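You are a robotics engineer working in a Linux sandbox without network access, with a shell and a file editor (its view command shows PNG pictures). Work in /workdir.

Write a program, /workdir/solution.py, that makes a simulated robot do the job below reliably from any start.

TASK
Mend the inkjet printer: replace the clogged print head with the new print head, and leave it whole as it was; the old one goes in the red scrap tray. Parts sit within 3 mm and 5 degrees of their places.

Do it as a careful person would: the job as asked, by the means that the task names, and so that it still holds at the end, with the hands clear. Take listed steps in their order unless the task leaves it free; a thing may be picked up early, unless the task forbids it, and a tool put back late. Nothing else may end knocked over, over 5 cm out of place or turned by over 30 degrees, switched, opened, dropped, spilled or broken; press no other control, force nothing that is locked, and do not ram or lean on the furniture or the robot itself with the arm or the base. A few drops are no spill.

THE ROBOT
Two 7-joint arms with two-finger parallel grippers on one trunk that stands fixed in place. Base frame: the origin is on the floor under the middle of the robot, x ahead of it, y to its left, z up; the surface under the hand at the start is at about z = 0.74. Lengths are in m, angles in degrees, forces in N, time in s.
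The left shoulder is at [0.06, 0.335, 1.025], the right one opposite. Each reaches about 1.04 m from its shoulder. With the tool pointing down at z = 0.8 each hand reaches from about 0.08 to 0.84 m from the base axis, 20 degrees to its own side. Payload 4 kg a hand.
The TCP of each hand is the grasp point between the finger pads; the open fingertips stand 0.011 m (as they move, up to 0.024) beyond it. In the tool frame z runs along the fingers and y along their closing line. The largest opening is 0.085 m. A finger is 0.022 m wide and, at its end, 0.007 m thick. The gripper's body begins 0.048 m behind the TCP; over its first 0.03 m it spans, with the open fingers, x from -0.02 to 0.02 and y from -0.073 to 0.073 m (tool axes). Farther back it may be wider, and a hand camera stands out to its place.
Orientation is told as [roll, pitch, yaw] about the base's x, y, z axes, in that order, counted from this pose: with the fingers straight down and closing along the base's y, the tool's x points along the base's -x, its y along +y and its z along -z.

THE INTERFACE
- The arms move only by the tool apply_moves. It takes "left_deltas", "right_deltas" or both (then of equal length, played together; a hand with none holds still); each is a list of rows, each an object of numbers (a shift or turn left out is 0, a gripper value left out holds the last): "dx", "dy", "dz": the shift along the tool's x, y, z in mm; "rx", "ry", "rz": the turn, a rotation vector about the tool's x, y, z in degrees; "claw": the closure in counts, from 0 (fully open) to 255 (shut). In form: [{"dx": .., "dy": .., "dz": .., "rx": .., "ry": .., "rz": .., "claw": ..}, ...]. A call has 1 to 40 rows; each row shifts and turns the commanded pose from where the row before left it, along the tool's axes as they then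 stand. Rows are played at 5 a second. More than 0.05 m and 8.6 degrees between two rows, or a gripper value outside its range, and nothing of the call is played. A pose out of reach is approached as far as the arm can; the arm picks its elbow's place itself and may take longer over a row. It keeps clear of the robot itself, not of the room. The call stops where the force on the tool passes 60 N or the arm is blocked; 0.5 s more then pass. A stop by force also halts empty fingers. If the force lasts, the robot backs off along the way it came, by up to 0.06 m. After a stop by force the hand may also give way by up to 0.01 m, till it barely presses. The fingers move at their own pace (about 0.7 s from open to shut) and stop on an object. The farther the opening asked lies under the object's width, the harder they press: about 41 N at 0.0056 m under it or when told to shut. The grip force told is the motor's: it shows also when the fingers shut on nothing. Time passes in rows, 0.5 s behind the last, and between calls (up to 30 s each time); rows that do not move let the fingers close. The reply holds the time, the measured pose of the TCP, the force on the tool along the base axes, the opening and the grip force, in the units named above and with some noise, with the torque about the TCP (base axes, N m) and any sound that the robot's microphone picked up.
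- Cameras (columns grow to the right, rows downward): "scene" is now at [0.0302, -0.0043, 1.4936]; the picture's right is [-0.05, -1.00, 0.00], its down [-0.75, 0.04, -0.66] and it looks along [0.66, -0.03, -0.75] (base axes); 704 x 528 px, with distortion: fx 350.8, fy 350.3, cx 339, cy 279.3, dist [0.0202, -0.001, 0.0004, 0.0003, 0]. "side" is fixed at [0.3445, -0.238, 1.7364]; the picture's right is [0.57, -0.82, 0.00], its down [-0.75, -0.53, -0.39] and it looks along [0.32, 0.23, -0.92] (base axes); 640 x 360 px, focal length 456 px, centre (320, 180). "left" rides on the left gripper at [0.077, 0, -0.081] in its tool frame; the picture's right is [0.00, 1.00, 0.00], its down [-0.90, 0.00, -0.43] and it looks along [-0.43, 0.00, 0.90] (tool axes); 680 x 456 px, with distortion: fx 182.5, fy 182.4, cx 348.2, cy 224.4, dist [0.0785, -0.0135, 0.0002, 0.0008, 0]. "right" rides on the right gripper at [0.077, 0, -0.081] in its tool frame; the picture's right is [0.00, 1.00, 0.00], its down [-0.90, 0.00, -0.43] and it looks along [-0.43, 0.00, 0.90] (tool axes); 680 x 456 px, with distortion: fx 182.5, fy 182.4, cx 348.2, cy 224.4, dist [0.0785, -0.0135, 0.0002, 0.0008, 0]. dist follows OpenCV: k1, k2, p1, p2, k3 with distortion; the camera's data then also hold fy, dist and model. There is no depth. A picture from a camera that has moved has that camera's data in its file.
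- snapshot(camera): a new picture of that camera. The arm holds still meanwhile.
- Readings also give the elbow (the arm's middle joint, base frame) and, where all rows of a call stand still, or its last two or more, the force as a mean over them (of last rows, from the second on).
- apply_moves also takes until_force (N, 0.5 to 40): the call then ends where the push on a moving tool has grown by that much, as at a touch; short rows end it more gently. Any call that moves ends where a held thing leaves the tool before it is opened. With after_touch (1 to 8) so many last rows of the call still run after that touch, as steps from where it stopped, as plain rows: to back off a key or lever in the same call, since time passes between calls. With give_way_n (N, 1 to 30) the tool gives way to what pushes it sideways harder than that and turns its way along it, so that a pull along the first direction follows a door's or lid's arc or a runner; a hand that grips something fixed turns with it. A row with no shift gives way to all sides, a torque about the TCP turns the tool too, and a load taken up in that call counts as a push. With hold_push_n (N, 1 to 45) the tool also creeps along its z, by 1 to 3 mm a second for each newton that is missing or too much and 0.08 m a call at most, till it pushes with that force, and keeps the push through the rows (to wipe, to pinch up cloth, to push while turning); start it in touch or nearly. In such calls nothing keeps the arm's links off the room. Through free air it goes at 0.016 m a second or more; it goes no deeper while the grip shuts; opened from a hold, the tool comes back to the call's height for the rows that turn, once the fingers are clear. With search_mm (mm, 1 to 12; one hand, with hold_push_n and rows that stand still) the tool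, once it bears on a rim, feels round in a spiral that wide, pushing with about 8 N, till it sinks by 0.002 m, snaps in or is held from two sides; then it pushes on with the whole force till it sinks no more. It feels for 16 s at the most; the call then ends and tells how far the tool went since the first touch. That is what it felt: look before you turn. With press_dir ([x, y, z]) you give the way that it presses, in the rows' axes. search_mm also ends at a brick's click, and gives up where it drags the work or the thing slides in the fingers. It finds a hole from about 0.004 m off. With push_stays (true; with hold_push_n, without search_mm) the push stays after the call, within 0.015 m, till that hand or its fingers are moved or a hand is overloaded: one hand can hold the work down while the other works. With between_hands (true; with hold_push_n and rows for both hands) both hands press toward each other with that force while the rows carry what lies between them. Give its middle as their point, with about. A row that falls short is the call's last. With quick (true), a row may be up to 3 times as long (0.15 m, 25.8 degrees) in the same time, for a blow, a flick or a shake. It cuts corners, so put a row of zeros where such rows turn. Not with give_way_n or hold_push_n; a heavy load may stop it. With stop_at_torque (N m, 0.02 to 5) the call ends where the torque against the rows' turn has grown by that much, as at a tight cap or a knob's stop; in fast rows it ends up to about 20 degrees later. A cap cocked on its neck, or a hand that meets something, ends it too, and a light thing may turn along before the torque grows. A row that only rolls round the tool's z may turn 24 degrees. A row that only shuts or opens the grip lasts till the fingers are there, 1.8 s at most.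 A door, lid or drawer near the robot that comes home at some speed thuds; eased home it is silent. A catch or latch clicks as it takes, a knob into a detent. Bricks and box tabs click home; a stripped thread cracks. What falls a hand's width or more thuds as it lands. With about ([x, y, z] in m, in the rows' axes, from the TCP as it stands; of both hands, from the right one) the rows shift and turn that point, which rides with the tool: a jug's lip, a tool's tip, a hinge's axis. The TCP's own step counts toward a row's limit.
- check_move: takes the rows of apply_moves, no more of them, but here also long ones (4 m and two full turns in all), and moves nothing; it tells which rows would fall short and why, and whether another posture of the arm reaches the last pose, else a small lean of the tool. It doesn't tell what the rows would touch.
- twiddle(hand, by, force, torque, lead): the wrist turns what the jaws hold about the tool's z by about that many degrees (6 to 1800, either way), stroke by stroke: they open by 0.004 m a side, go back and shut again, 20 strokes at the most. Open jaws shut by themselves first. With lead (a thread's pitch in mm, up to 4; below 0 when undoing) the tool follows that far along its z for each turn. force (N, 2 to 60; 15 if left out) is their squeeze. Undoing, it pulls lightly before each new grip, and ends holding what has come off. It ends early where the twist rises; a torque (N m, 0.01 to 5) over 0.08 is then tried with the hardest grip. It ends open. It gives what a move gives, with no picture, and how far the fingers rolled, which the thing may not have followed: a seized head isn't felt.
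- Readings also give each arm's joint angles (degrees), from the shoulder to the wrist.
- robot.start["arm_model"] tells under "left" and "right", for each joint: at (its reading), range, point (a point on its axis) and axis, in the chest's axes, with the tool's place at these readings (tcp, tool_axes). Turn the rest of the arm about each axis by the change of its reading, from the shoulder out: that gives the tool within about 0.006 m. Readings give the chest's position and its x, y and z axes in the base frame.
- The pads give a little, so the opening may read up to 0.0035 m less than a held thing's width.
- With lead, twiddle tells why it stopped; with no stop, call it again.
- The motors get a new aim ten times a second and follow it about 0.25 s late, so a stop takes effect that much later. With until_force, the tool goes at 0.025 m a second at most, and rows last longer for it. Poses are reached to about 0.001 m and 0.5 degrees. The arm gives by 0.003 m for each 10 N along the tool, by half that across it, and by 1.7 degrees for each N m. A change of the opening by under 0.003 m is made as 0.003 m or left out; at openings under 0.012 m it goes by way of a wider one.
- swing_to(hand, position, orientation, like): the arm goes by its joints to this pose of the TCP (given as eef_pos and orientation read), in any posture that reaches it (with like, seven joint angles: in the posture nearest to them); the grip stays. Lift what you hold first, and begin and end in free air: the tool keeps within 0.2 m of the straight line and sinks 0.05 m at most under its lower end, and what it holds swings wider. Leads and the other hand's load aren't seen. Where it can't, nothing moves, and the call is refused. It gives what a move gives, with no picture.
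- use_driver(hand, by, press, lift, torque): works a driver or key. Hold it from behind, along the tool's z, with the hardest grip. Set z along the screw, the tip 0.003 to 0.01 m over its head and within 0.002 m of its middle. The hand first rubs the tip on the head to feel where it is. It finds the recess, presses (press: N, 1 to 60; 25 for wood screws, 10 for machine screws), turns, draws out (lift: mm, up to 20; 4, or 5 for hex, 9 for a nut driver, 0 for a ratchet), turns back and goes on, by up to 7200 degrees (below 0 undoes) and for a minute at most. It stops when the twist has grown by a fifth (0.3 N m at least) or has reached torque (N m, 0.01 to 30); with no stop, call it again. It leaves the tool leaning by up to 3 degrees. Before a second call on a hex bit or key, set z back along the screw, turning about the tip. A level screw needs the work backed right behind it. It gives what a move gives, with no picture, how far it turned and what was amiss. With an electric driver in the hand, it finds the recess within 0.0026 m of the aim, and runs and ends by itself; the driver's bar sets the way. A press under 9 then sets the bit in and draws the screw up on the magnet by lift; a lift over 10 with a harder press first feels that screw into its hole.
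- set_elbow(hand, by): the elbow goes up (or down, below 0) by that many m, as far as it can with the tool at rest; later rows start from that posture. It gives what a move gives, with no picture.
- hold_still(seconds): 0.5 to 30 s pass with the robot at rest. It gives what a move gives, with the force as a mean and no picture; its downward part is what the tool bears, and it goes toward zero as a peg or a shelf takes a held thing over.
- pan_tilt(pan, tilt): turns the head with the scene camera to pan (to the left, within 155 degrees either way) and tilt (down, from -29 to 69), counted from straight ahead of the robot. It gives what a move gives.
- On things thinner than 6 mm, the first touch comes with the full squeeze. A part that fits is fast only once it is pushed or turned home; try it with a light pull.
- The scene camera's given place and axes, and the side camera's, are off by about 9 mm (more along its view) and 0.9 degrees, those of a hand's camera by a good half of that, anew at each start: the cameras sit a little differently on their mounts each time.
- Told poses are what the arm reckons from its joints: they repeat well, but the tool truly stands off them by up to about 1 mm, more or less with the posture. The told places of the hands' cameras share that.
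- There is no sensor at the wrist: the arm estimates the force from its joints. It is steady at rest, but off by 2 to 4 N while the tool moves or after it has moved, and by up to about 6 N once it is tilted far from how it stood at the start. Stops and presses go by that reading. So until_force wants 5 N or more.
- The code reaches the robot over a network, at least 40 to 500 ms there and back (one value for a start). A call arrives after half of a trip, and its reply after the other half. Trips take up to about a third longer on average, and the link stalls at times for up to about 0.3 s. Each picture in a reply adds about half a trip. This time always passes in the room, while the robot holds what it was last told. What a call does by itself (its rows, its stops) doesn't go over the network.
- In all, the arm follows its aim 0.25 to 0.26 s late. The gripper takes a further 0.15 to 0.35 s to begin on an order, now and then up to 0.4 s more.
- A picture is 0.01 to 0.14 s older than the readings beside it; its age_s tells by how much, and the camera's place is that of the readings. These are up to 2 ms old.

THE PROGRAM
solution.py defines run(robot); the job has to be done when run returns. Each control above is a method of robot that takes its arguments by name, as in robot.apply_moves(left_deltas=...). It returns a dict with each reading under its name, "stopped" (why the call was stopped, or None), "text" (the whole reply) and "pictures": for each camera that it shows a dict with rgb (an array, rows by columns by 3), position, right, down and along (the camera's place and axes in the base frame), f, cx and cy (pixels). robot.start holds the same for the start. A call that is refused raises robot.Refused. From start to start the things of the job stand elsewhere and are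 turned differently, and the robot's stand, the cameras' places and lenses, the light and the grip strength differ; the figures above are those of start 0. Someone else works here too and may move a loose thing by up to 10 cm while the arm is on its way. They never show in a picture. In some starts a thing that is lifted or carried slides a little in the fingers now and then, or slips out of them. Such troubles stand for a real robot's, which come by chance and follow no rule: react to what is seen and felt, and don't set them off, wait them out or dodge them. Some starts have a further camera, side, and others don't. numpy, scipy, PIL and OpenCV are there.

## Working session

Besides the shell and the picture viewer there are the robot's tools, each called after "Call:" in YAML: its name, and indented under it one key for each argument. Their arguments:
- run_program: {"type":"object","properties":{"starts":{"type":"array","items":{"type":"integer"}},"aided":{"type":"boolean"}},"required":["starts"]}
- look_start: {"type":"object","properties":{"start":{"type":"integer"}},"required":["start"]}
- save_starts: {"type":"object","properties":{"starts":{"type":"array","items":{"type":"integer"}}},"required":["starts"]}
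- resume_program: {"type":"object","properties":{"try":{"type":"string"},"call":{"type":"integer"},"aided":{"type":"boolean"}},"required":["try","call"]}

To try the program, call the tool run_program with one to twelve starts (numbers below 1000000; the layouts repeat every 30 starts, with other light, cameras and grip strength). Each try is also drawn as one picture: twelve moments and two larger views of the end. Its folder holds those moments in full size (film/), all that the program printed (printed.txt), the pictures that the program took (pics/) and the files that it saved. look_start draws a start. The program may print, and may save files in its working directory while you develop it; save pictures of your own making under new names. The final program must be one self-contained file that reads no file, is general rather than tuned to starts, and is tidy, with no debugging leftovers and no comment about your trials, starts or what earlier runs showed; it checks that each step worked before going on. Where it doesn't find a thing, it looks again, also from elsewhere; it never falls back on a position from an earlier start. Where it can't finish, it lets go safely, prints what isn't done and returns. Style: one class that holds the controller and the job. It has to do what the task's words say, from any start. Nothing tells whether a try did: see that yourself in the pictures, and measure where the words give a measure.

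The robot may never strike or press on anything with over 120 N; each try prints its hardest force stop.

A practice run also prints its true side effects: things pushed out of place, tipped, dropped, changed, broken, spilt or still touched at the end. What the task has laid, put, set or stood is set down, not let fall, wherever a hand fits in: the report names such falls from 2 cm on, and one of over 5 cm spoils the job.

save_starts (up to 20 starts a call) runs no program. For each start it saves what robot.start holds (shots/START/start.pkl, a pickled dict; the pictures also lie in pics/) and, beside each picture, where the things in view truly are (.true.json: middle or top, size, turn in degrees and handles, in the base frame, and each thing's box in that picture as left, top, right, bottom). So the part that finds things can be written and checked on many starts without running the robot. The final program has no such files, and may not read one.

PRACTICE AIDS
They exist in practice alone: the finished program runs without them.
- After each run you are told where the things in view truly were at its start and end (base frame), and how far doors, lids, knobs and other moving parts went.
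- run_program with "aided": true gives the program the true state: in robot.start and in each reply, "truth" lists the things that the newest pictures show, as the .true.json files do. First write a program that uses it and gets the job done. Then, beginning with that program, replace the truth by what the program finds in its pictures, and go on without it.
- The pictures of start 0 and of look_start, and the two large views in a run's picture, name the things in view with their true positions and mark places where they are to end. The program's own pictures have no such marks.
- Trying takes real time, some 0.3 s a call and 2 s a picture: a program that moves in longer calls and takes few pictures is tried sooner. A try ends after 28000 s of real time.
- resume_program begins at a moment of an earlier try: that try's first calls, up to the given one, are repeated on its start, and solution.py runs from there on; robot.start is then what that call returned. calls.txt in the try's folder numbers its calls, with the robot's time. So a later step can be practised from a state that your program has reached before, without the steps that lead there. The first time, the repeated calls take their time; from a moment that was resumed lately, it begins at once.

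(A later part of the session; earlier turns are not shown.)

View /workdir/pics/m.png

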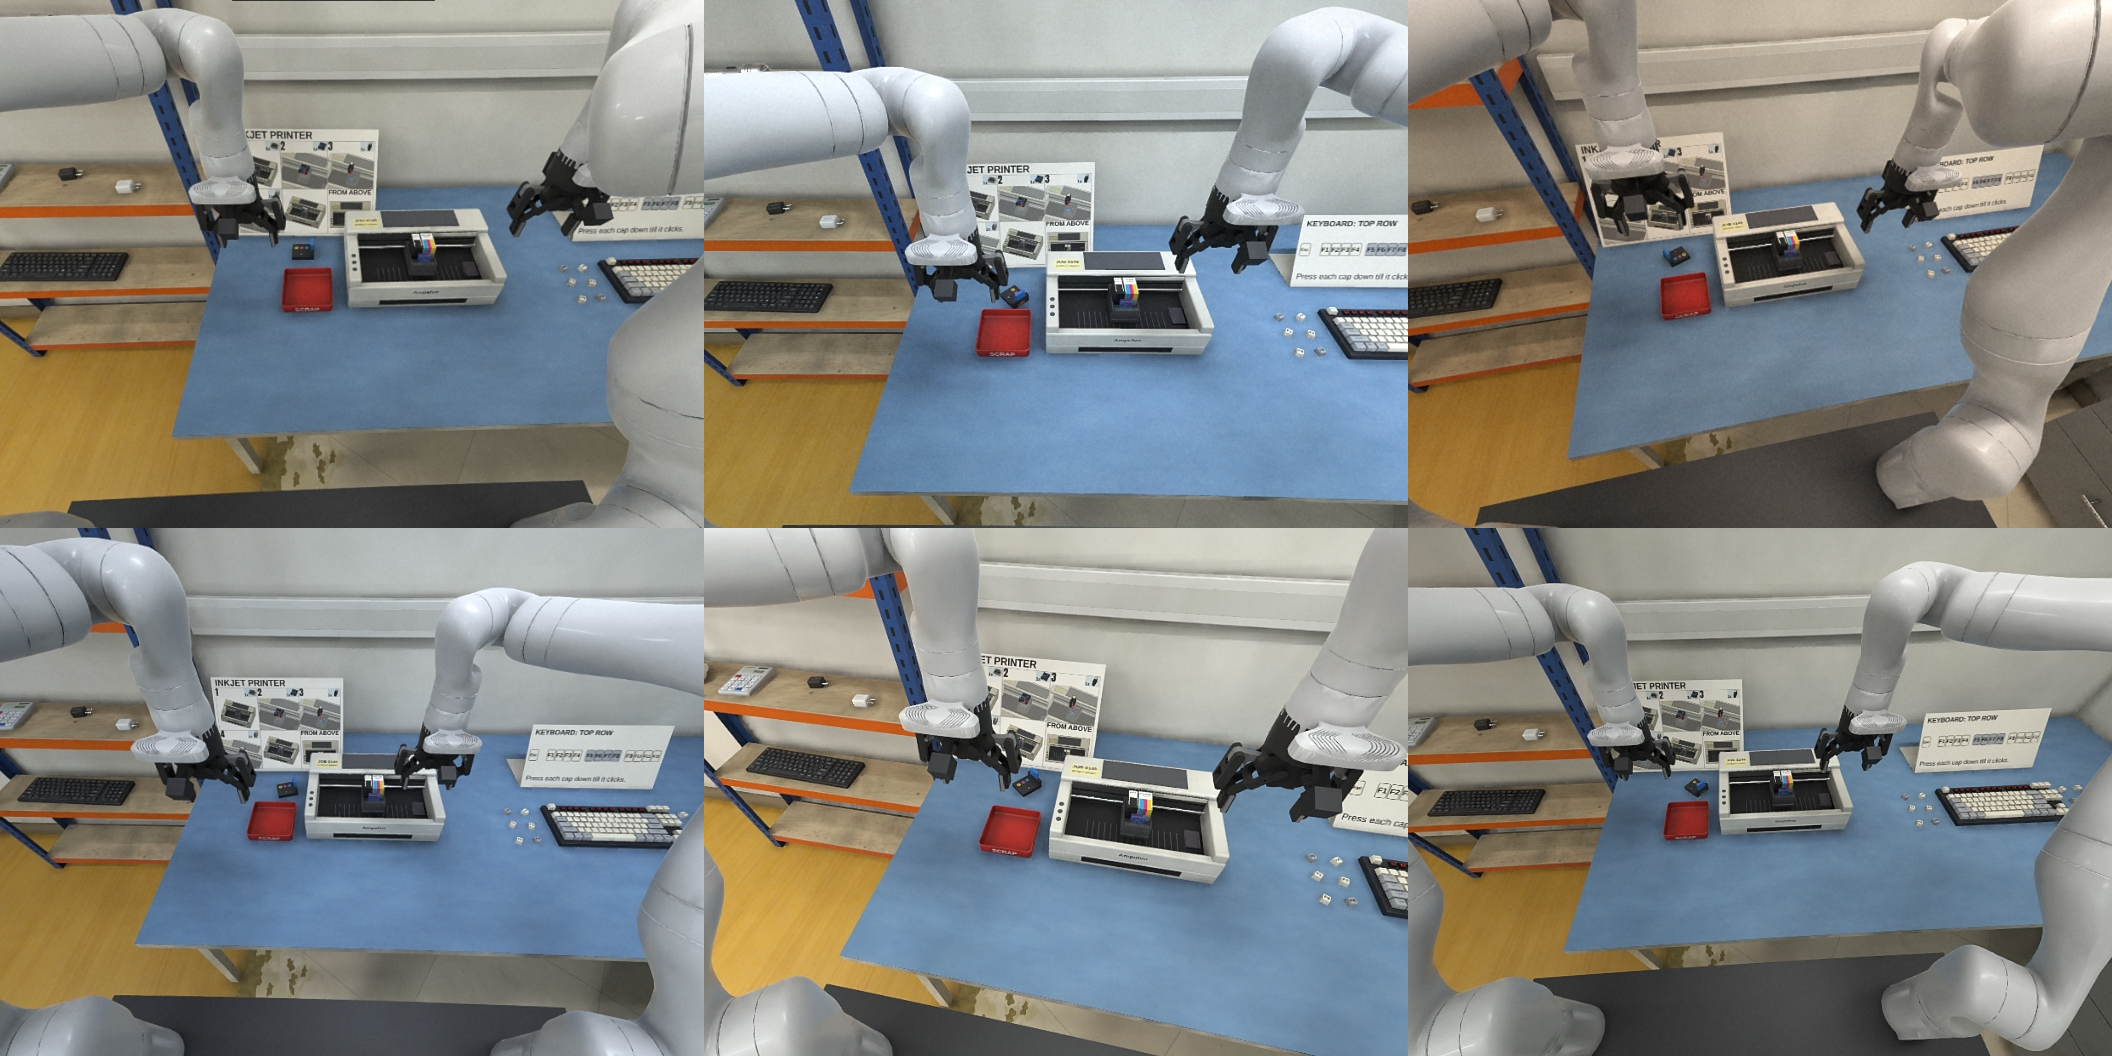

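```bash
cd /workdir; python3 -c "
import json,pickle,numpy as np
for s in range(30):
    d=pickle.load(open(f'shots/{s}/start.pkl','rb'))
    seen={}
    for c in d['pictures']:
        t=json.load(open(f'shots/{s}/pics/000_{c}.true.json'))
        for o in t['things']:
            seen.setdefault(o['name'],o)
    g=lambda n:(seen[n]['centre'][:2],seen[n]['yaw']) if n in seen else None
    p=d['pictures']
    print(s,g('clogged print head'),g('new print head'),g('red scrap tray'),g('leaflet'),p['scene']['f'],p['left']['f'],p['right']['f'],p['left']['rgb'].shape, p['left']['dist'][:2],d['head pan, tilt'],set(seen)-{'clogged print head','new print head','red scrap tray','leaflet','scrap tray','key cap','inkjet printer','black ink cartridge','colour ink cartridge'})
"; python3 -c "
import cv2
im=cv2.imread('/workdir/shots/0/pics/000_side.png')
cv2.imwrite('/workdir/pics/m.png',cv2.resize(im[0:330,240:560],None,fx=4,fy=4,interpolation=cv2.INTER_CUBIC))"
```

```text
0 ([0.666, -0.24], -90.0) ([0.768, 0.072], -1.0) ([0.62, 0.055], -90.0) None 350.8 182.5 182.5 (456, 680, 3) [ 0.0785 -0.0135] [-2.9, 49.0] set()
1 ([0.616, -0.19], -90.0) ([0.696, 0.09], -49.0) ([0.57, 0.105], -90.0) None 362.6 182.5 182.5 (456, 680, 3) [ 0.0785 -0.0135] [1.4, 46.2] set()
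2 ([0.616, -0.24], -90.0) ([0.73, 0.071], -154.0) ([0.57, 0.055], -90.0) None 325.2 182.5 182.5 (456, 680, 3) [ 0.0785 -0.0135] [-10.5, 51.7] set()
3 ([0.616, -0.19], -90.0) ([0.756, 0.075], -109.0) ([0.57, 0.105], -90.0) None 290.4 182.5 182.5 (456, 680, 3) [ 0.0785 -0.0135] [1.9, 49.9] set()
4 ([0.616, -0.14], -90.0) ([0.71, 0.175], -101.0) ([0.57, 0.155], -90.0) None 378.1 182.5 182.5 (456, 680, 3) [ 0.0785 -0.0135] [3.2, 50.2] set()
5 ([0.666, -0.09], -90.0) ([0.757, 0.181], 16.0) ([0.62, 0.205], -90.0) None 320.3 182.5 182.5 (456, 680, 3) [ 0.0785 -0.0135] [1.3, 48.5] set()
6 ([0.666, -0.24], -90.0) ([0.797, 0.048], 118.0) ([0.62, 0.055], -90.0) None 303.5 182.5 182.5 (456, 680, 3) [ 0.0785 -0.0135] [-8.1, 49.0] set()
7 ([0.666, -0.14], -90.0) ([0.785, 0.155], -21.0) ([0.62, 0.155], -90.0) None 307.1 182.5 182.5 (456, 680, 3) [ 0.0785 -0.0135] [1.4, 48.0] set()
8 ([0.616, -0.09], -90.0) ([0.741, 0.202], 49.0) ([0.57, 0.205], -90.0) None 367.8 182.5 182.5 (456, 680, 3) [ 0.0785 -0.0135] [10.3, 49.3] set()
9 ([0.616, -0.19], -90.0) ([0.727, 0.091], 149.0) ([0.57, 0.105], -90.0) None 306.9 182.5 182.5 (456, 680, 3) [ 0.0785 -0.0135] [-10.3, 49.5] set()
10 ([0.666, -0.24], -90.0) ([0.774, 0.086], -125.0) ([0.62, 0.055], -90.0) None 335.1 182.5 182.5 (456, 680, 3) [ 0.0785 -0.0135] [-9.1, 42.6] set()
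11 ([0.616, -0.09], -90.0) ([0.716, 0.195], -43.0) ([0.57, 0.205], -90.0) None 359.7 182.5 182.5 (456, 680, 3) [ 0.0785 -0.0135] [10.4, 49.6] set()
12 ([0.616, -0.14], -90.0) ([0.721, 0.142], -72.0) ([0.57, 0.155], -90.0) None 343.2 182.5 182.5 (456, 680, 3) [ 0.0785 -0.0135] [4.3, 58.1] set()
13 ([0.666, -0.14], -90.0) ([0.789, 0.153], 16.0) ([0.62, 0.155], -90.0) None 334.4 182.5 182.5 (456, 680, 3) [ 0.0785 -0.0135] [3.8, 47.3] set()
14 ([0.616, -0.14], -90.0) ([0.714, 0.136], -43.0) ([0.57, 0.155], -90.0) ([0.9, 0.175], -91.0) 292.2 182.5 182.5 (456, 680, 3) [ 0.0785 -0.0135] [-3.0, 51.5] set()
15 ([0.616, -0.19], -90.0) ([0.693, 0.048], -101.0) ([0.57, 0.105], -90.0) None 321.8 182.5 182.5 (456, 680, 3) [ 0.0785 -0.0135] [-9.9, 49.7] set()
16 ([0.666, -0.14], -90.0) ([0.755, 0.139], 19.0) ([0.62, 0.155], -90.0) None 279.2 182.5 182.5 (456, 680, 3) [ 0.0785 -0.0135] [2.8, 48.9] set()
17 ([0.666, -0.24], -90.0) ([0.759, 0.03], -129.0) ([0.62, 0.055], -90.0) None 346.9 182.5 182.5 (456, 680, 3) [ 0.0785 -0.0135] [-1.1, 39.4] set()
18 ([0.666, -0.04], -90.0) ([0.782, 0.251], -100.0) ([0.62, 0.255], -90.0) None 379.1 182.5 182.5 (456, 680, 3) [ 0.0785 -0.0135] [13.8, 47.1] set()
19 ([0.616, -0.09], -90.0) ([0.749, 0.149], 179.0) ([0.616, 0.229], 28.0) None 308.5 182.5 182.5 (456, 680, 3) [ 0.0785 -0.0135] [11.3, 49.4] set()
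20 ([0.616, -0.19], -90.0) ([0.739, 0.169], -116.0) ([0.57, 0.105], -90.0) ([0.902, 0.116], -88.0) 366.7 182.5 182.5 (456, 680, 3) [ 0.0785 -0.0135] [-6.1, 46.1] set()
21 ([0.616, -0.09], -90.0) ([0.734, 0.182], -33.0) ([0.57, 0.205], -90.0) None 299.2 182.5 182.5 (456, 680, 3) [ 0.0785 -0.0135] [-0.5, 48.8] set()
22 ([0.666, -0.14], -90.0) ([0.76, 0.155], 84.0) ([0.62, 0.155], -90.0) None 374.4 182.5 182.5 (456, 680, 3) [ 0.0785 -0.0135] [-2.0, 57.3] set()
23 ([0.666, -0.14], -90.0) ([0.766, 0.137], -53.0) ([0.62, 0.155], -90.0) None 312.7 182.5 182.5 (456, 680, 3) [ 0.0785 -0.0135] [7.6, 48.7] set()
24 ([0.616, -0.14], -90.0) ([0.715, 0.173], -96.0) ([0.57, 0.155], -90.0) None 333.7 182.5 182.5 (456, 680, 3) [ 0.0785 -0.0135] [-2.0, 47.0] set()
25 ([0.666, -0.04], -90.0) ([0.769, 0.256], -136.0) ([0.62, 0.255], -90.0) None 326.5 182.5 182.5 (456, 680, 3) [ 0.0785 -0.0135] [14.6, 47.5] set()
26 ([0.616, -0.14], -90.0) ([0.729, 0.117], 66.0) ([0.57, 0.155], -90.0) None 349.2 182.5 182.5 (456, 680, 3) [ 0.0785 -0.0135] [-4.1, 50.8] set()
27 ([0.616, -0.04], -90.0) ([0.724, 0.22], -116.0) ([0.57, 0.255], -90.0) None 320.7 182.5 182.5 (456, 680, 3) [ 0.0785 -0.0135] [12.0, 49.3] set()
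28 ([0.666, -0.14], -90.0) ([0.778, 0.112], 39.0) ([0.62, 0.155], -90.0) None 300.4 182.5 182.5 (456, 680, 3) [ 0.0785 -0.0135] [5.3, 46.2] set()
29 ([0.666, -0.14], -90.0) ([0.799, 0.167], -175.0) None None 342.0 182.5 182.5 (456, 680, 3) [ 0.0785 -0.0135] [13.8, 57.5] set()
```

View /workdir/pics/m.png

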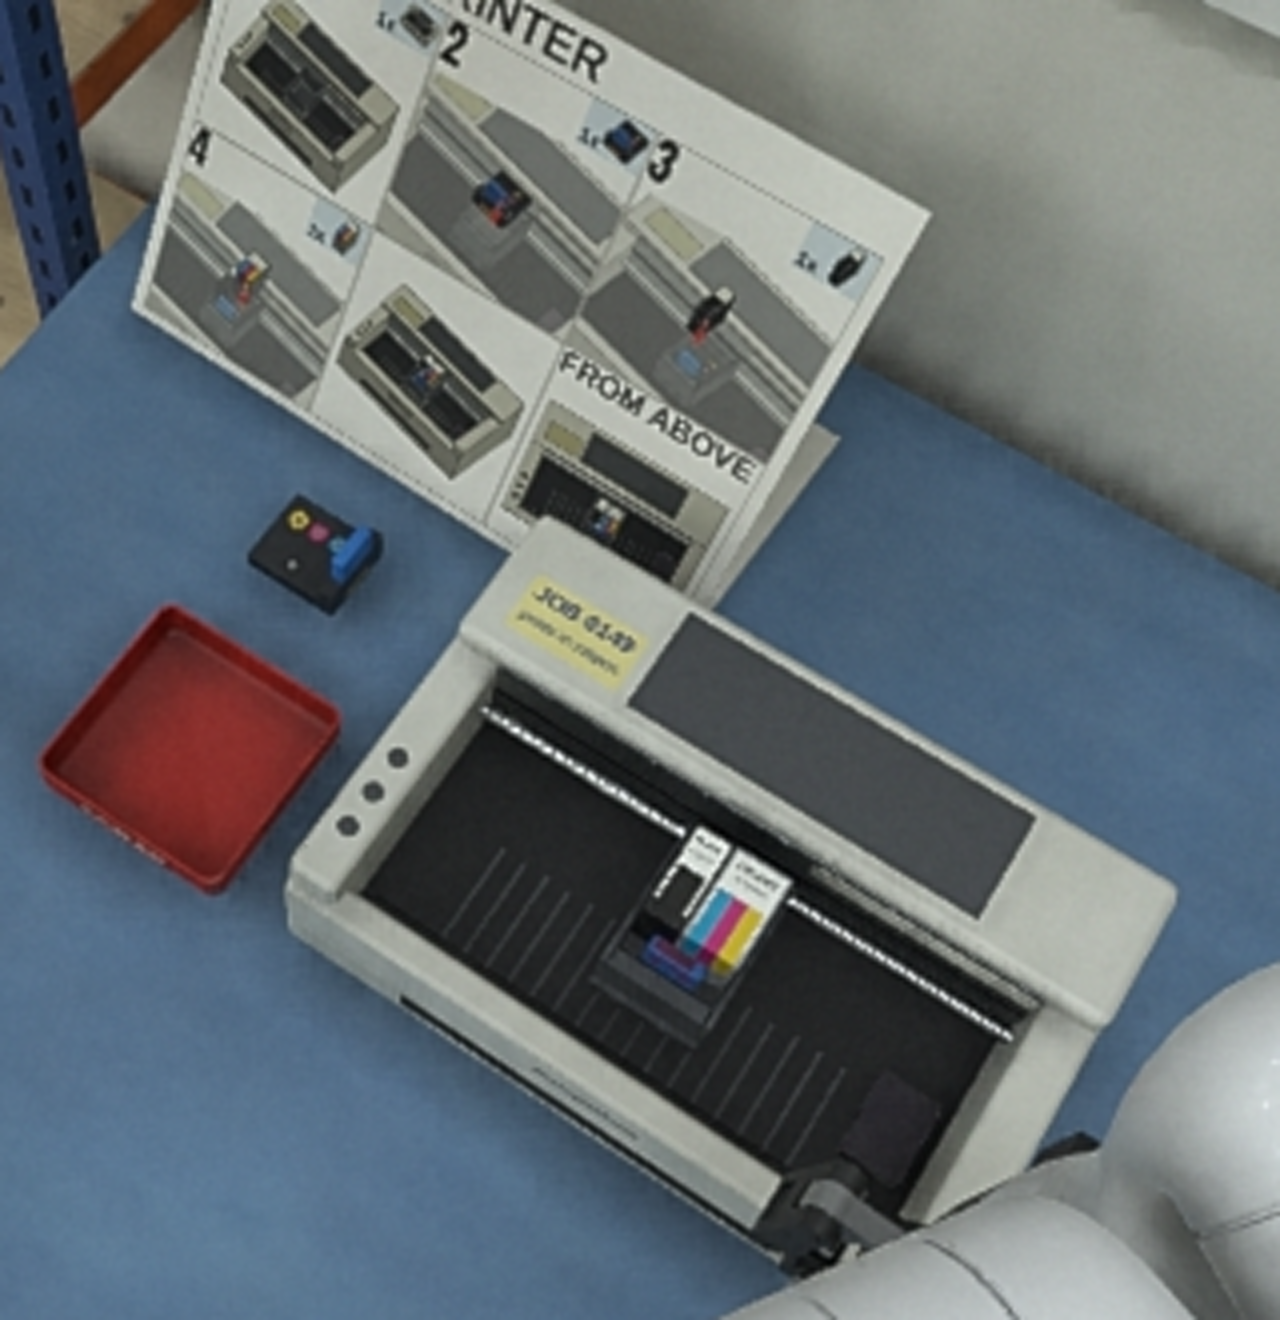

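```bash
mkdir -p /workdir/dev; cd /workdir; cat > dev/base.py <<'EOF'
import numpy as np, cv2, pickle
from scipy.spatial.transform import Rotation as Rot
DOWN = np.diag([-1.0, 1.0, -1.0])
def ori(roll=0, pitch=0, yaw=0):
    return Rot.from_euler('xyz', [roll, pitch, yaw], degrees=True).as_matrix() @ DOWN
class Dev:
    def __init__(s, robot):
        s.r = robot; s.last = robot.start; s.n = 0; s.truth = {}
        s.upd(robot.start)
    def upd(s, rep):
        s.last = rep
        t = rep.get('truth')
        if t:
            for o in (t['things'] if isinstance(t, dict) else t): s.truth[o['name']] = o
        return rep
    def pose(s, h):
        return np.array(s.last[h + '_eef_pos']), ori(*s.last[h + '_orientation'])
    def rows(s, h, pts, step=0.04, turn=8.0):
        p, R = s.pose(h); out = []
        for q, Q in pts:
            q = np.array(q, float); Q = R if Q is None else Q
            rv = Rot.from_matrix(R.T @ Q).as_rotvec()
            n = max(1, int(np.ceil(max(np.linalg.norm(q - p) / step, np.degrees(np.linalg.norm(rv)) / turn))))
            d = (q - p) / n
            for i in range(n):
                l = R.T @ d * 1000; a = np.degrees(rv / n)
                out.append(dict(dx=l[0], dy=l[1], dz=l[2], rx=a[0], ry=a[1], rz=a[2]))
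                R = R @ Rot.from_rotvec(rv / n).as_matrix()
            p = q
        return [{k: float(v) for k, v in r.items()} for r in out]
    def go(s, h, q, Q=None, step=0.04, claw=None, **kw):
        rows = s.rows(h, [(q, Q)], step)
        if claw is not None: rows[0]['claw'] = claw
        while rows:
            s.upd(s.r.apply_moves(**{h + '_deltas': rows[:40]}, **kw)); rows = rows[40:]
            if s.last['stopped']: break
        s.show(h, 'go %s' % np.round(q, 4))
        return s.last
    def claw(s, h, c):
        s.upd(s.r.apply_moves(**{h + '_deltas': [dict(claw=c)]})); s.show(h, 'claw %d' % c)
    def show(s, h, tag=''):
        l = s.last
        print(tag, '| t', l['t'], h, l[h + '_eef_pos'], l[h + '_orientation'], 'F', l[h + '_force'], 'T', l[h + '_wrist_torque'], 'w', l[h + '_gripper_width'], l[h + '_grasp_force'], 'stop', l['stopped'], [x for x in l['text'].split('\n') if 'sound' in x.lower() or 'heard' in x.lower()])
    def snap(s, cam, name):
        rep = s.upd(s.r.snapshot(camera=cam)); p = rep['pictures'][cam]
        cv2.imwrite(name + '.png', p['rgb'][..., ::-1])
        pickle.dump(dict(p, rep={k: v for k, v in rep.items() if k != 'pictures'}), open(name + '.pkl', 'wb'))
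        return p
EOF
cat > dev/e1.py <<'EOF'
def run(robot):
    d = Dev(robot)
    print(type(robot.start.get('truth')))
    H = np.array(d.truth['clogged print head']['centre']); N = np.array(d.truth['new print head']['centre'])
    d.go('right', [H[0], H[1], 0.96], ori())
    print(d.last['text']); print(d.last.keys(), d.last['pictures'].keys())
    d.snap('right', 'r0')
    d.go('right', [H[0]+0.03, H[1], 0.91], ori()); d.snap('right', 'r1')
    d.go('right', [H[0]+0.07, H[1], 0.91], ori()); d.snap('right', 'r2')
    d.go('right', [H[0]-0.02, H[1], 0.91], ori()); d.snap('right', 'r3')
    d.go('right', [H[0], H[1], 0.91], ori(yaw=90)); d.snap('right', 'r4')
    d.go('right', [H[0], H[1]+0.04, 0.91], ori(yaw=90)); d.snap('right', 'r5')
    d.go('right', [H[0], H[1], 0.91], ori(yaw=0))
    d.go('right', [H[0], H[1], 0.91], ori(yaw=-90)); d.snap('right', 'r6')
    d.go('right', [H[0], H[1], 1.0], ori(yaw=0))
    d.go('right', [0.45, -0.4, 1.0], ori(yaw=0))
    d.go('left', [N[0]-0.02, N[1], 0.95], ori()); d.snap('left', 'l0')
    d.go('left', [N[0]-0.02, N[1], 0.82], ori()); d.snap('left', 'l1')
    d.go('left', [N[0]+0.02, N[1], 0.82], ori()); d.snap('left', 'l2')
    d.go('left', [N[0]-0.06, N[1], 0.9], ori())
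    d.go('left', [N[0]-0.06, N[1], 0.92], ori(pitch=-35)); d.snap('left', 'l3')
    d.snap('scene', 's0')
EOF
cat dev/base.py dev/e1.py > solution.py
```

```text
(no output)
```

Call:
run_program:
  starts: [0]
  aided: true

```text
start 0: the program crashed; ended at 3 s after 2 calls; force stops 0; side effects: none; picture: runs/003_start0/film.png
truly, at the start (base frame, m): new print head middle [0.768, 0.072, 0.765], turned -1.0 degrees; black ink cartridge middle [0.671, -0.224, 0.85], turned -90.0 degrees; colour ink cartridge middle [0.671, -0.251, 0.85], turned -90.0 degrees; clogged print head middle [0.666, -0.24, 0.835], turned -90.0 degrees; scrap tray top [0.62, 0.055, 0.744], turned -90.0 degrees; red scrap tray middle [0.62, 0.055, 0.755], turned -90.0 degrees; inkjet printer middle [0.69, -0.24, 0.802], turned -90.0 degrees; key cap middle [0.573, -0.661, 0.746], turned -116.0 degrees; key cap middle [0.632, -0.662, 0.746], turned -125.0 degrees
truly, at the end (base frame, m): new print head middle [0.768, 0.072, 0.765], turned -1.0 degrees; black ink cartridge middle [0.671, -0.224, 0.85], turned -90.0 degrees; colour ink cartridge middle [0.671, -0.251, 0.85], turned -90.0 degrees; clogged print head middle [0.666, -0.24, 0.835], turned -90.0 degrees; scrap tray top [0.62, 0.055, 0.744], turned -90.0 degrees; inkjet printer middle [0.69, -0.24, 0.802], turned -90.0 degrees; red scrap tray middle [0.62, 0.055, 0.755], turned -90.0 degrees; leaflet middle [0.938, 0.063, 0.873], turned -92.0 degrees
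<class 'list'>
go [ 0.666 -0.24   0.96 ] | t 2.1 right [0.6659, -0.2415, 0.9601] [-0.2, 0.1, 0.0] F [0.9, 0.1, 1.3] T [0.03, 0.0, 0.09] w 0.0853 0.1 stop None []
t: 2.1
left_eef_pos: [0.5237, 0.1478, 1.0274]
left_orientation: [0.0, -0.2, 0.1]
left_force: [-0.6, 0.0, -0.6]
left_wrist_torque: [-0.01, -0.04, -0.06]
left_gripper_width: 0.0853
left_grasp_force: 0.1
left_joint angles: [-2.2, 32.5, -41.9, 73.8, 21.4, 81.3, 141.7]
left_elbow: [0.2819, 0.3449, 1.382]
right_eef_pos: [0.6659, -0.2415, 0.9601]
right_orientation: [-0.2, 0.1, 0.0]
right_force: [0.9, 0.1, 1.3]
right_wrist_torque: [0.03, 0.0, 0.09]
right_gripper_width: 0.0853
right_grasp_force: 0.1
right_joint angles: [29.5, 53.2, 57.8, 54.2, -42.3, 90.3, -166.2]
right_elbow: [0.3598, -0.1699, 1.2728]
right joints allow a turn about the tool's z of: [10.0, -360.0]
chest position: [-0.0001, 0.0001, 1.0246]
chest axes: [[1.0, 0.0, 0.0], [0.0, 1.0, 0.0], [0.0, 0.0, 1.0]]
head pan, tilt: [-2.9, 49.0]
dict_keys(['stopped', 'text', 't', 'left_eef_pos', 'left_orientation', 'left_force', 'left_wrist_torque', 'left_gripper_width', 'left_grasp_force', 'left_joint angles', 'left_elbow', 'right_eef_pos', 'right_orientation', 'right_force', 'right_wrist_torque', 'right_gripper_width', 'right_grasp_force', 'right_joint angles', 'right_elbow', "right joints allow a turn about the tool's z of", 'chest position', 'chest axes', 'head pan, tilt', 'truth', 'pictures']) dict_keys([])
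Traceback (most recent call last):
  File "solution.py", line 56, in run
    d.go('right', [H[0]+0.03, H[1], 0.91], ori()); d.snap('right', 'r1')
    ~~~~^^^^^^^^^^^^^^^^^^^^^^^^^^^^^^^^^^^^^^^^^
  File "solution.py", line 32, in go
    rows = s.rows(h, [(q, Q)], step)
  File "solution.py", line 19, in rows
    p, R = s.pose(h); out = []
           ~~~~~~^^^
  File "solution.py", line 17, in pose
    return np.array(s.last[h + '_eef_pos']), ori(*s.last[h + '_orientation'])
                    ~~~~~~^^^^^^^^^^^^^^^^
KeyError: 'right_eef_pos'
```

```bash
cd /workdir; python3 - <<'EOF'
s=open('dev/base.py').read()
s=s.replace("        s.last = rep\n        t =","        if 'left_eef_pos' in rep: s.last = rep\n        t =")
s=s.replace("rep={k: v for k, v in rep.items() if k != 'pictures'})","rep={k: v for k, v in s.last.items() if k != 'pictures'}, truth=rep.get('truth'))")
open('dev/base.py','w').write(s)
EOF
cat dev/base.py dev/e1.py > solution.py; ls -R runs/003_start0; cat runs/003_start0/calls.txt
```

```text
runs/003_start0:
calls.txt
film
film.png
pics
printed.txt
r0.pkl
r0.png
solution.py

runs/003_start0/film:
00_0s.png
01_0s.png
02_0s.png
03_0s.png
04_0s.png
05_0s.png
06_3s.png
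07_3s.png
08_3s.png
09_3s.png
10_3s.png
11_3s.png

runs/003_start0/pics:
000_left.json
000_left.png
000_right.json
000_right.png
000_scene.json
000_scene.png
000_side.json
000_side.png
002_right.json
002_right.png
1 2.1 s apply_moves
2 2.4 s snapshot
```

Call:
run_program:
  starts: [0]
  aided: true

```text
start 0: the program ran to its end; ended at 37 s after 27 calls; force stops 0; side effects: none; picture: runs/004_start0/film.png
truly, at the start (base frame, m): new print head middle [0.768, 0.072, 0.765], turned -1.0 degrees; black ink cartridge middle [0.671, -0.224, 0.85], turned -90.0 degrees; colour ink cartridge middle [0.671, -0.251, 0.85], turned -90.0 degrees; clogged print head middle [0.666, -0.24, 0.835], turned -90.0 degrees; scrap tray top [0.62, 0.055, 0.744], turned -90.0 degrees; red scrap tray middle [0.62, 0.055, 0.755], turned -90.0 degrees; inkjet printer middle [0.69, -0.24, 0.802], turned -90.0 degrees; key cap middle [0.573, -0.661, 0.746], turned -116.0 degrees; key cap middle [0.632, -0.662, 0.746], turned -125.0 degrees
truly, at the end (base frame, m): new print head middle [0.768, 0.072, 0.765], turned -1.0 degrees; black ink cartridge middle [0.671, -0.224, 0.85], turned -90.0 degrees; colour ink cartridge middle [0.671, -0.251, 0.85], turned -90.0 degrees; clogged print head middle [0.666, -0.24, 0.835], turned -90.0 degrees; scrap tray top [0.62, 0.055, 0.744], turned -90.0 degrees; red scrap tray middle [0.62, 0.055, 0.755], turned -90.0 degrees; leaflet middle [0.938, 0.063, 0.873], turned -92.0 degrees; inkjet printer middle [0.69, -0.24, 0.802], turned -90.0 degrees; key cap middle [0.573, -0.661, 0.746], turned -116.0 degrees; key cap middle [0.632, -0.662, 0.746], turned -125.0 degrees; key cap middle [0.577, -0.713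, 0.746], turned -79.0 degrees; key cap middle [0.683, -0.662, 0.746], turned -59.0 degrees; key cap middle [0.628, -0.715, 0.746], turned -107.0 degrees
tation', 'left_force', 'left_wrist_torque', 'left_gripper_width', 'left_grasp_force', 'left_joint angles', 'left_elbow', 'right_eef_pos', 'right_orientation', 'right_force', 'right_wrist_torque', 'right_gripper_width', 'right_grasp_force', 'right_joint angles', 'right_elbow', "right joints allow a turn about the tool's z of", 'chest position', 'chest axes', 'head pan, tilt', 'truth', 'pictures']) dict_keys([])
go [ 0.696 -0.24   0.91 ] | t 4.0 right [0.6956, -0.2394, 0.9102] [0.3, -0.1, 0.0] F [1.1, -1.1, 1.0] T [0.27, 0.01, 0.0] w 0.0853 0.0 stop None []
go [ 0.736 -0.24   0.91 ] | t 5.7 right [0.7362, -0.2404, 0.9101] [0.1, 0.0, -0.1] F [1.1, -0.2, 0.8] T [-0.03, -0.01, 0.04] w 0.0853 0.1 stop None []
go [ 0.646 -0.24   0.91 ] | t 8.4 right [0.6468, -0.2396, 0.9098] [-0.2, 0.0, 0.0] F [2.8, -0.2, 0.2] T [-0.03, 0.27, -0.11] w 0.0853 0.1 stop None []
go [ 0.666 -0.24   0.91 ] | t 12.0 right [0.666, -0.2398, 0.9103] [0.2, 0.1, 90.4] F [0.5, -0.2, 0.0] T [0.06, -0.01, 0.11] w 0.0853 0.0 stop None []
go [ 0.666 -0.2    0.91 ] | t 14.2 right [0.6654, -0.2009, 0.9107] [-0.3, -0.1, 89.7] F [0.3, 0.5, -0.1] T [-0.16, 0.06, 0.04] w 0.0853 0.0 stop None []
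go [ 0.666 -0.24   0.91 ] | t 18.6 right [0.6667, -0.2395, 0.9086] [-0.2, 0.0, 0.1] F [0.9, -0.2, 1.0] T [0.01, 0.0, 0.12] w 0.0853 0.0 stop None []
go [ 0.666 -0.24   0.91 ] | t 20.8 right [0.6658, -0.2385, 0.9084] [0.0, 0.0, -22.6] F [1.9, -0.6, 0.1] T [0.08, 0.15, -0.12] w 0.0853 0.1 stop None []
go [ 0.666 -0.24   1.   ] | t 23.4 right [0.6657, -0.2397, 0.9995] [-0.3, 0.1, -0.2] F [1.4, -0.2, -0.2] T [0.06, 0.14, -0.16] w 0.0853 0.1 stop None []
go [ 0.45 -0.4   1.  ] | t 26.3 right [0.451, -0.4002, 1.0004] [0.1, 0.2, -0.2] F [2.7, -0.8, 0.2] T [0.18, 0.24, -0.01] w 0.0853 0.0 stop None []
go [0.748 0.072 0.95 ] | t 28.8 left [0.7092, 0.0852, 0.9617] [0.0, -0.2, 0.0] F [-1.4, 1.5, 1.1] T [-0.13, -0.23, 0.1] w 0.0853 0.3 stop None []
go [0.748 0.072 0.82 ] | t 31.0 left [0.74, 0.0749, 0.8441] [-0.1, -0.5, 0.0] F [0.4, 1.3, 0.3] T [-0.21, 0.06, 0.05] w 0.0853 0.0 stop None []
go [0.788 0.072 0.82 ] | t 32.6 left [0.7414, 0.0754, 0.8423] [-0.1, -0.6, 0.0] F [0.7, -0.6, 1.0] T [0.19, 0.1, 0.06] w 0.0853 0.0 stop None []
go [0.708 0.072 0.9  ] | t 34.5 left [0.7084, 0.0725, 0.8989] [-0.1, -0.1, 0.1] F [-0.9, 2.7, -0.2] T [-0.3, -0.17, -0.09] w 0.0853 0.1 stop None []
go [0.708 0.072 0.92 ] | t 36.5 left [0.7069, 0.0711, 0.921] [0.1, -35.1, 0.0] F [-2.5, 1.3, -0.3] T [0.06, -0.28, -0.05] w 0.0853 0.1 stop None []
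```

```bash
cd /workdir; cat > dev/mont.py <<'EOF'
import sys,cv2,numpy as np
# usage: mont.py out cols scale x0,y0,x1,y1 files...
out,cols,sc,box=sys.argv[1],int(sys.argv[2]),float(sys.argv[3]),sys.argv[4]
ims=[]
for f in sys.argv[5:]:
    im=cv2.imread(f)
    if box!='-':
        x0,y0,x1,y1=map(int,box.split(',')); im=im[y0:y1,x0:x1]
    im=cv2.resize(im,None,fx=sc,fy=sc,interpolation=cv2.INTER_CUBIC if sc>=1 else cv2.INTER_AREA)
    cv2.putText(im,'/'.join(f.split('/')[-2:])[-40:],(3,14),0,0.5,(0,255,0),1)
    ims.append(im)
h=max(i.shape[0] for i in ims);w=max(i.shape[1] for i in ims)
ims=[cv2.copyMakeBorder(i,0,h-i.shape[0],0,w-i.shape[1],0) for i in ims]
while len(ims)%cols: ims.append(ims[0]*0)
cv2.imwrite(out,np.vstack([np.hstack(ims[i:i+cols]) for i in range(0,len(ims),cols)]))
EOF
R=runs/004_start0; python3 dev/mont.py pics/m.png 2 2.6 200,70,500,370 $R/r1.png $R/r2.png $R/r3.png $R/r4.png; python3 dev/mont.py pics/m2.png 2 2.6 200,70,500,370 $R/l1.png $R/l3.png $R/r5.png $R/r0.png
```

```text
(no output)
```

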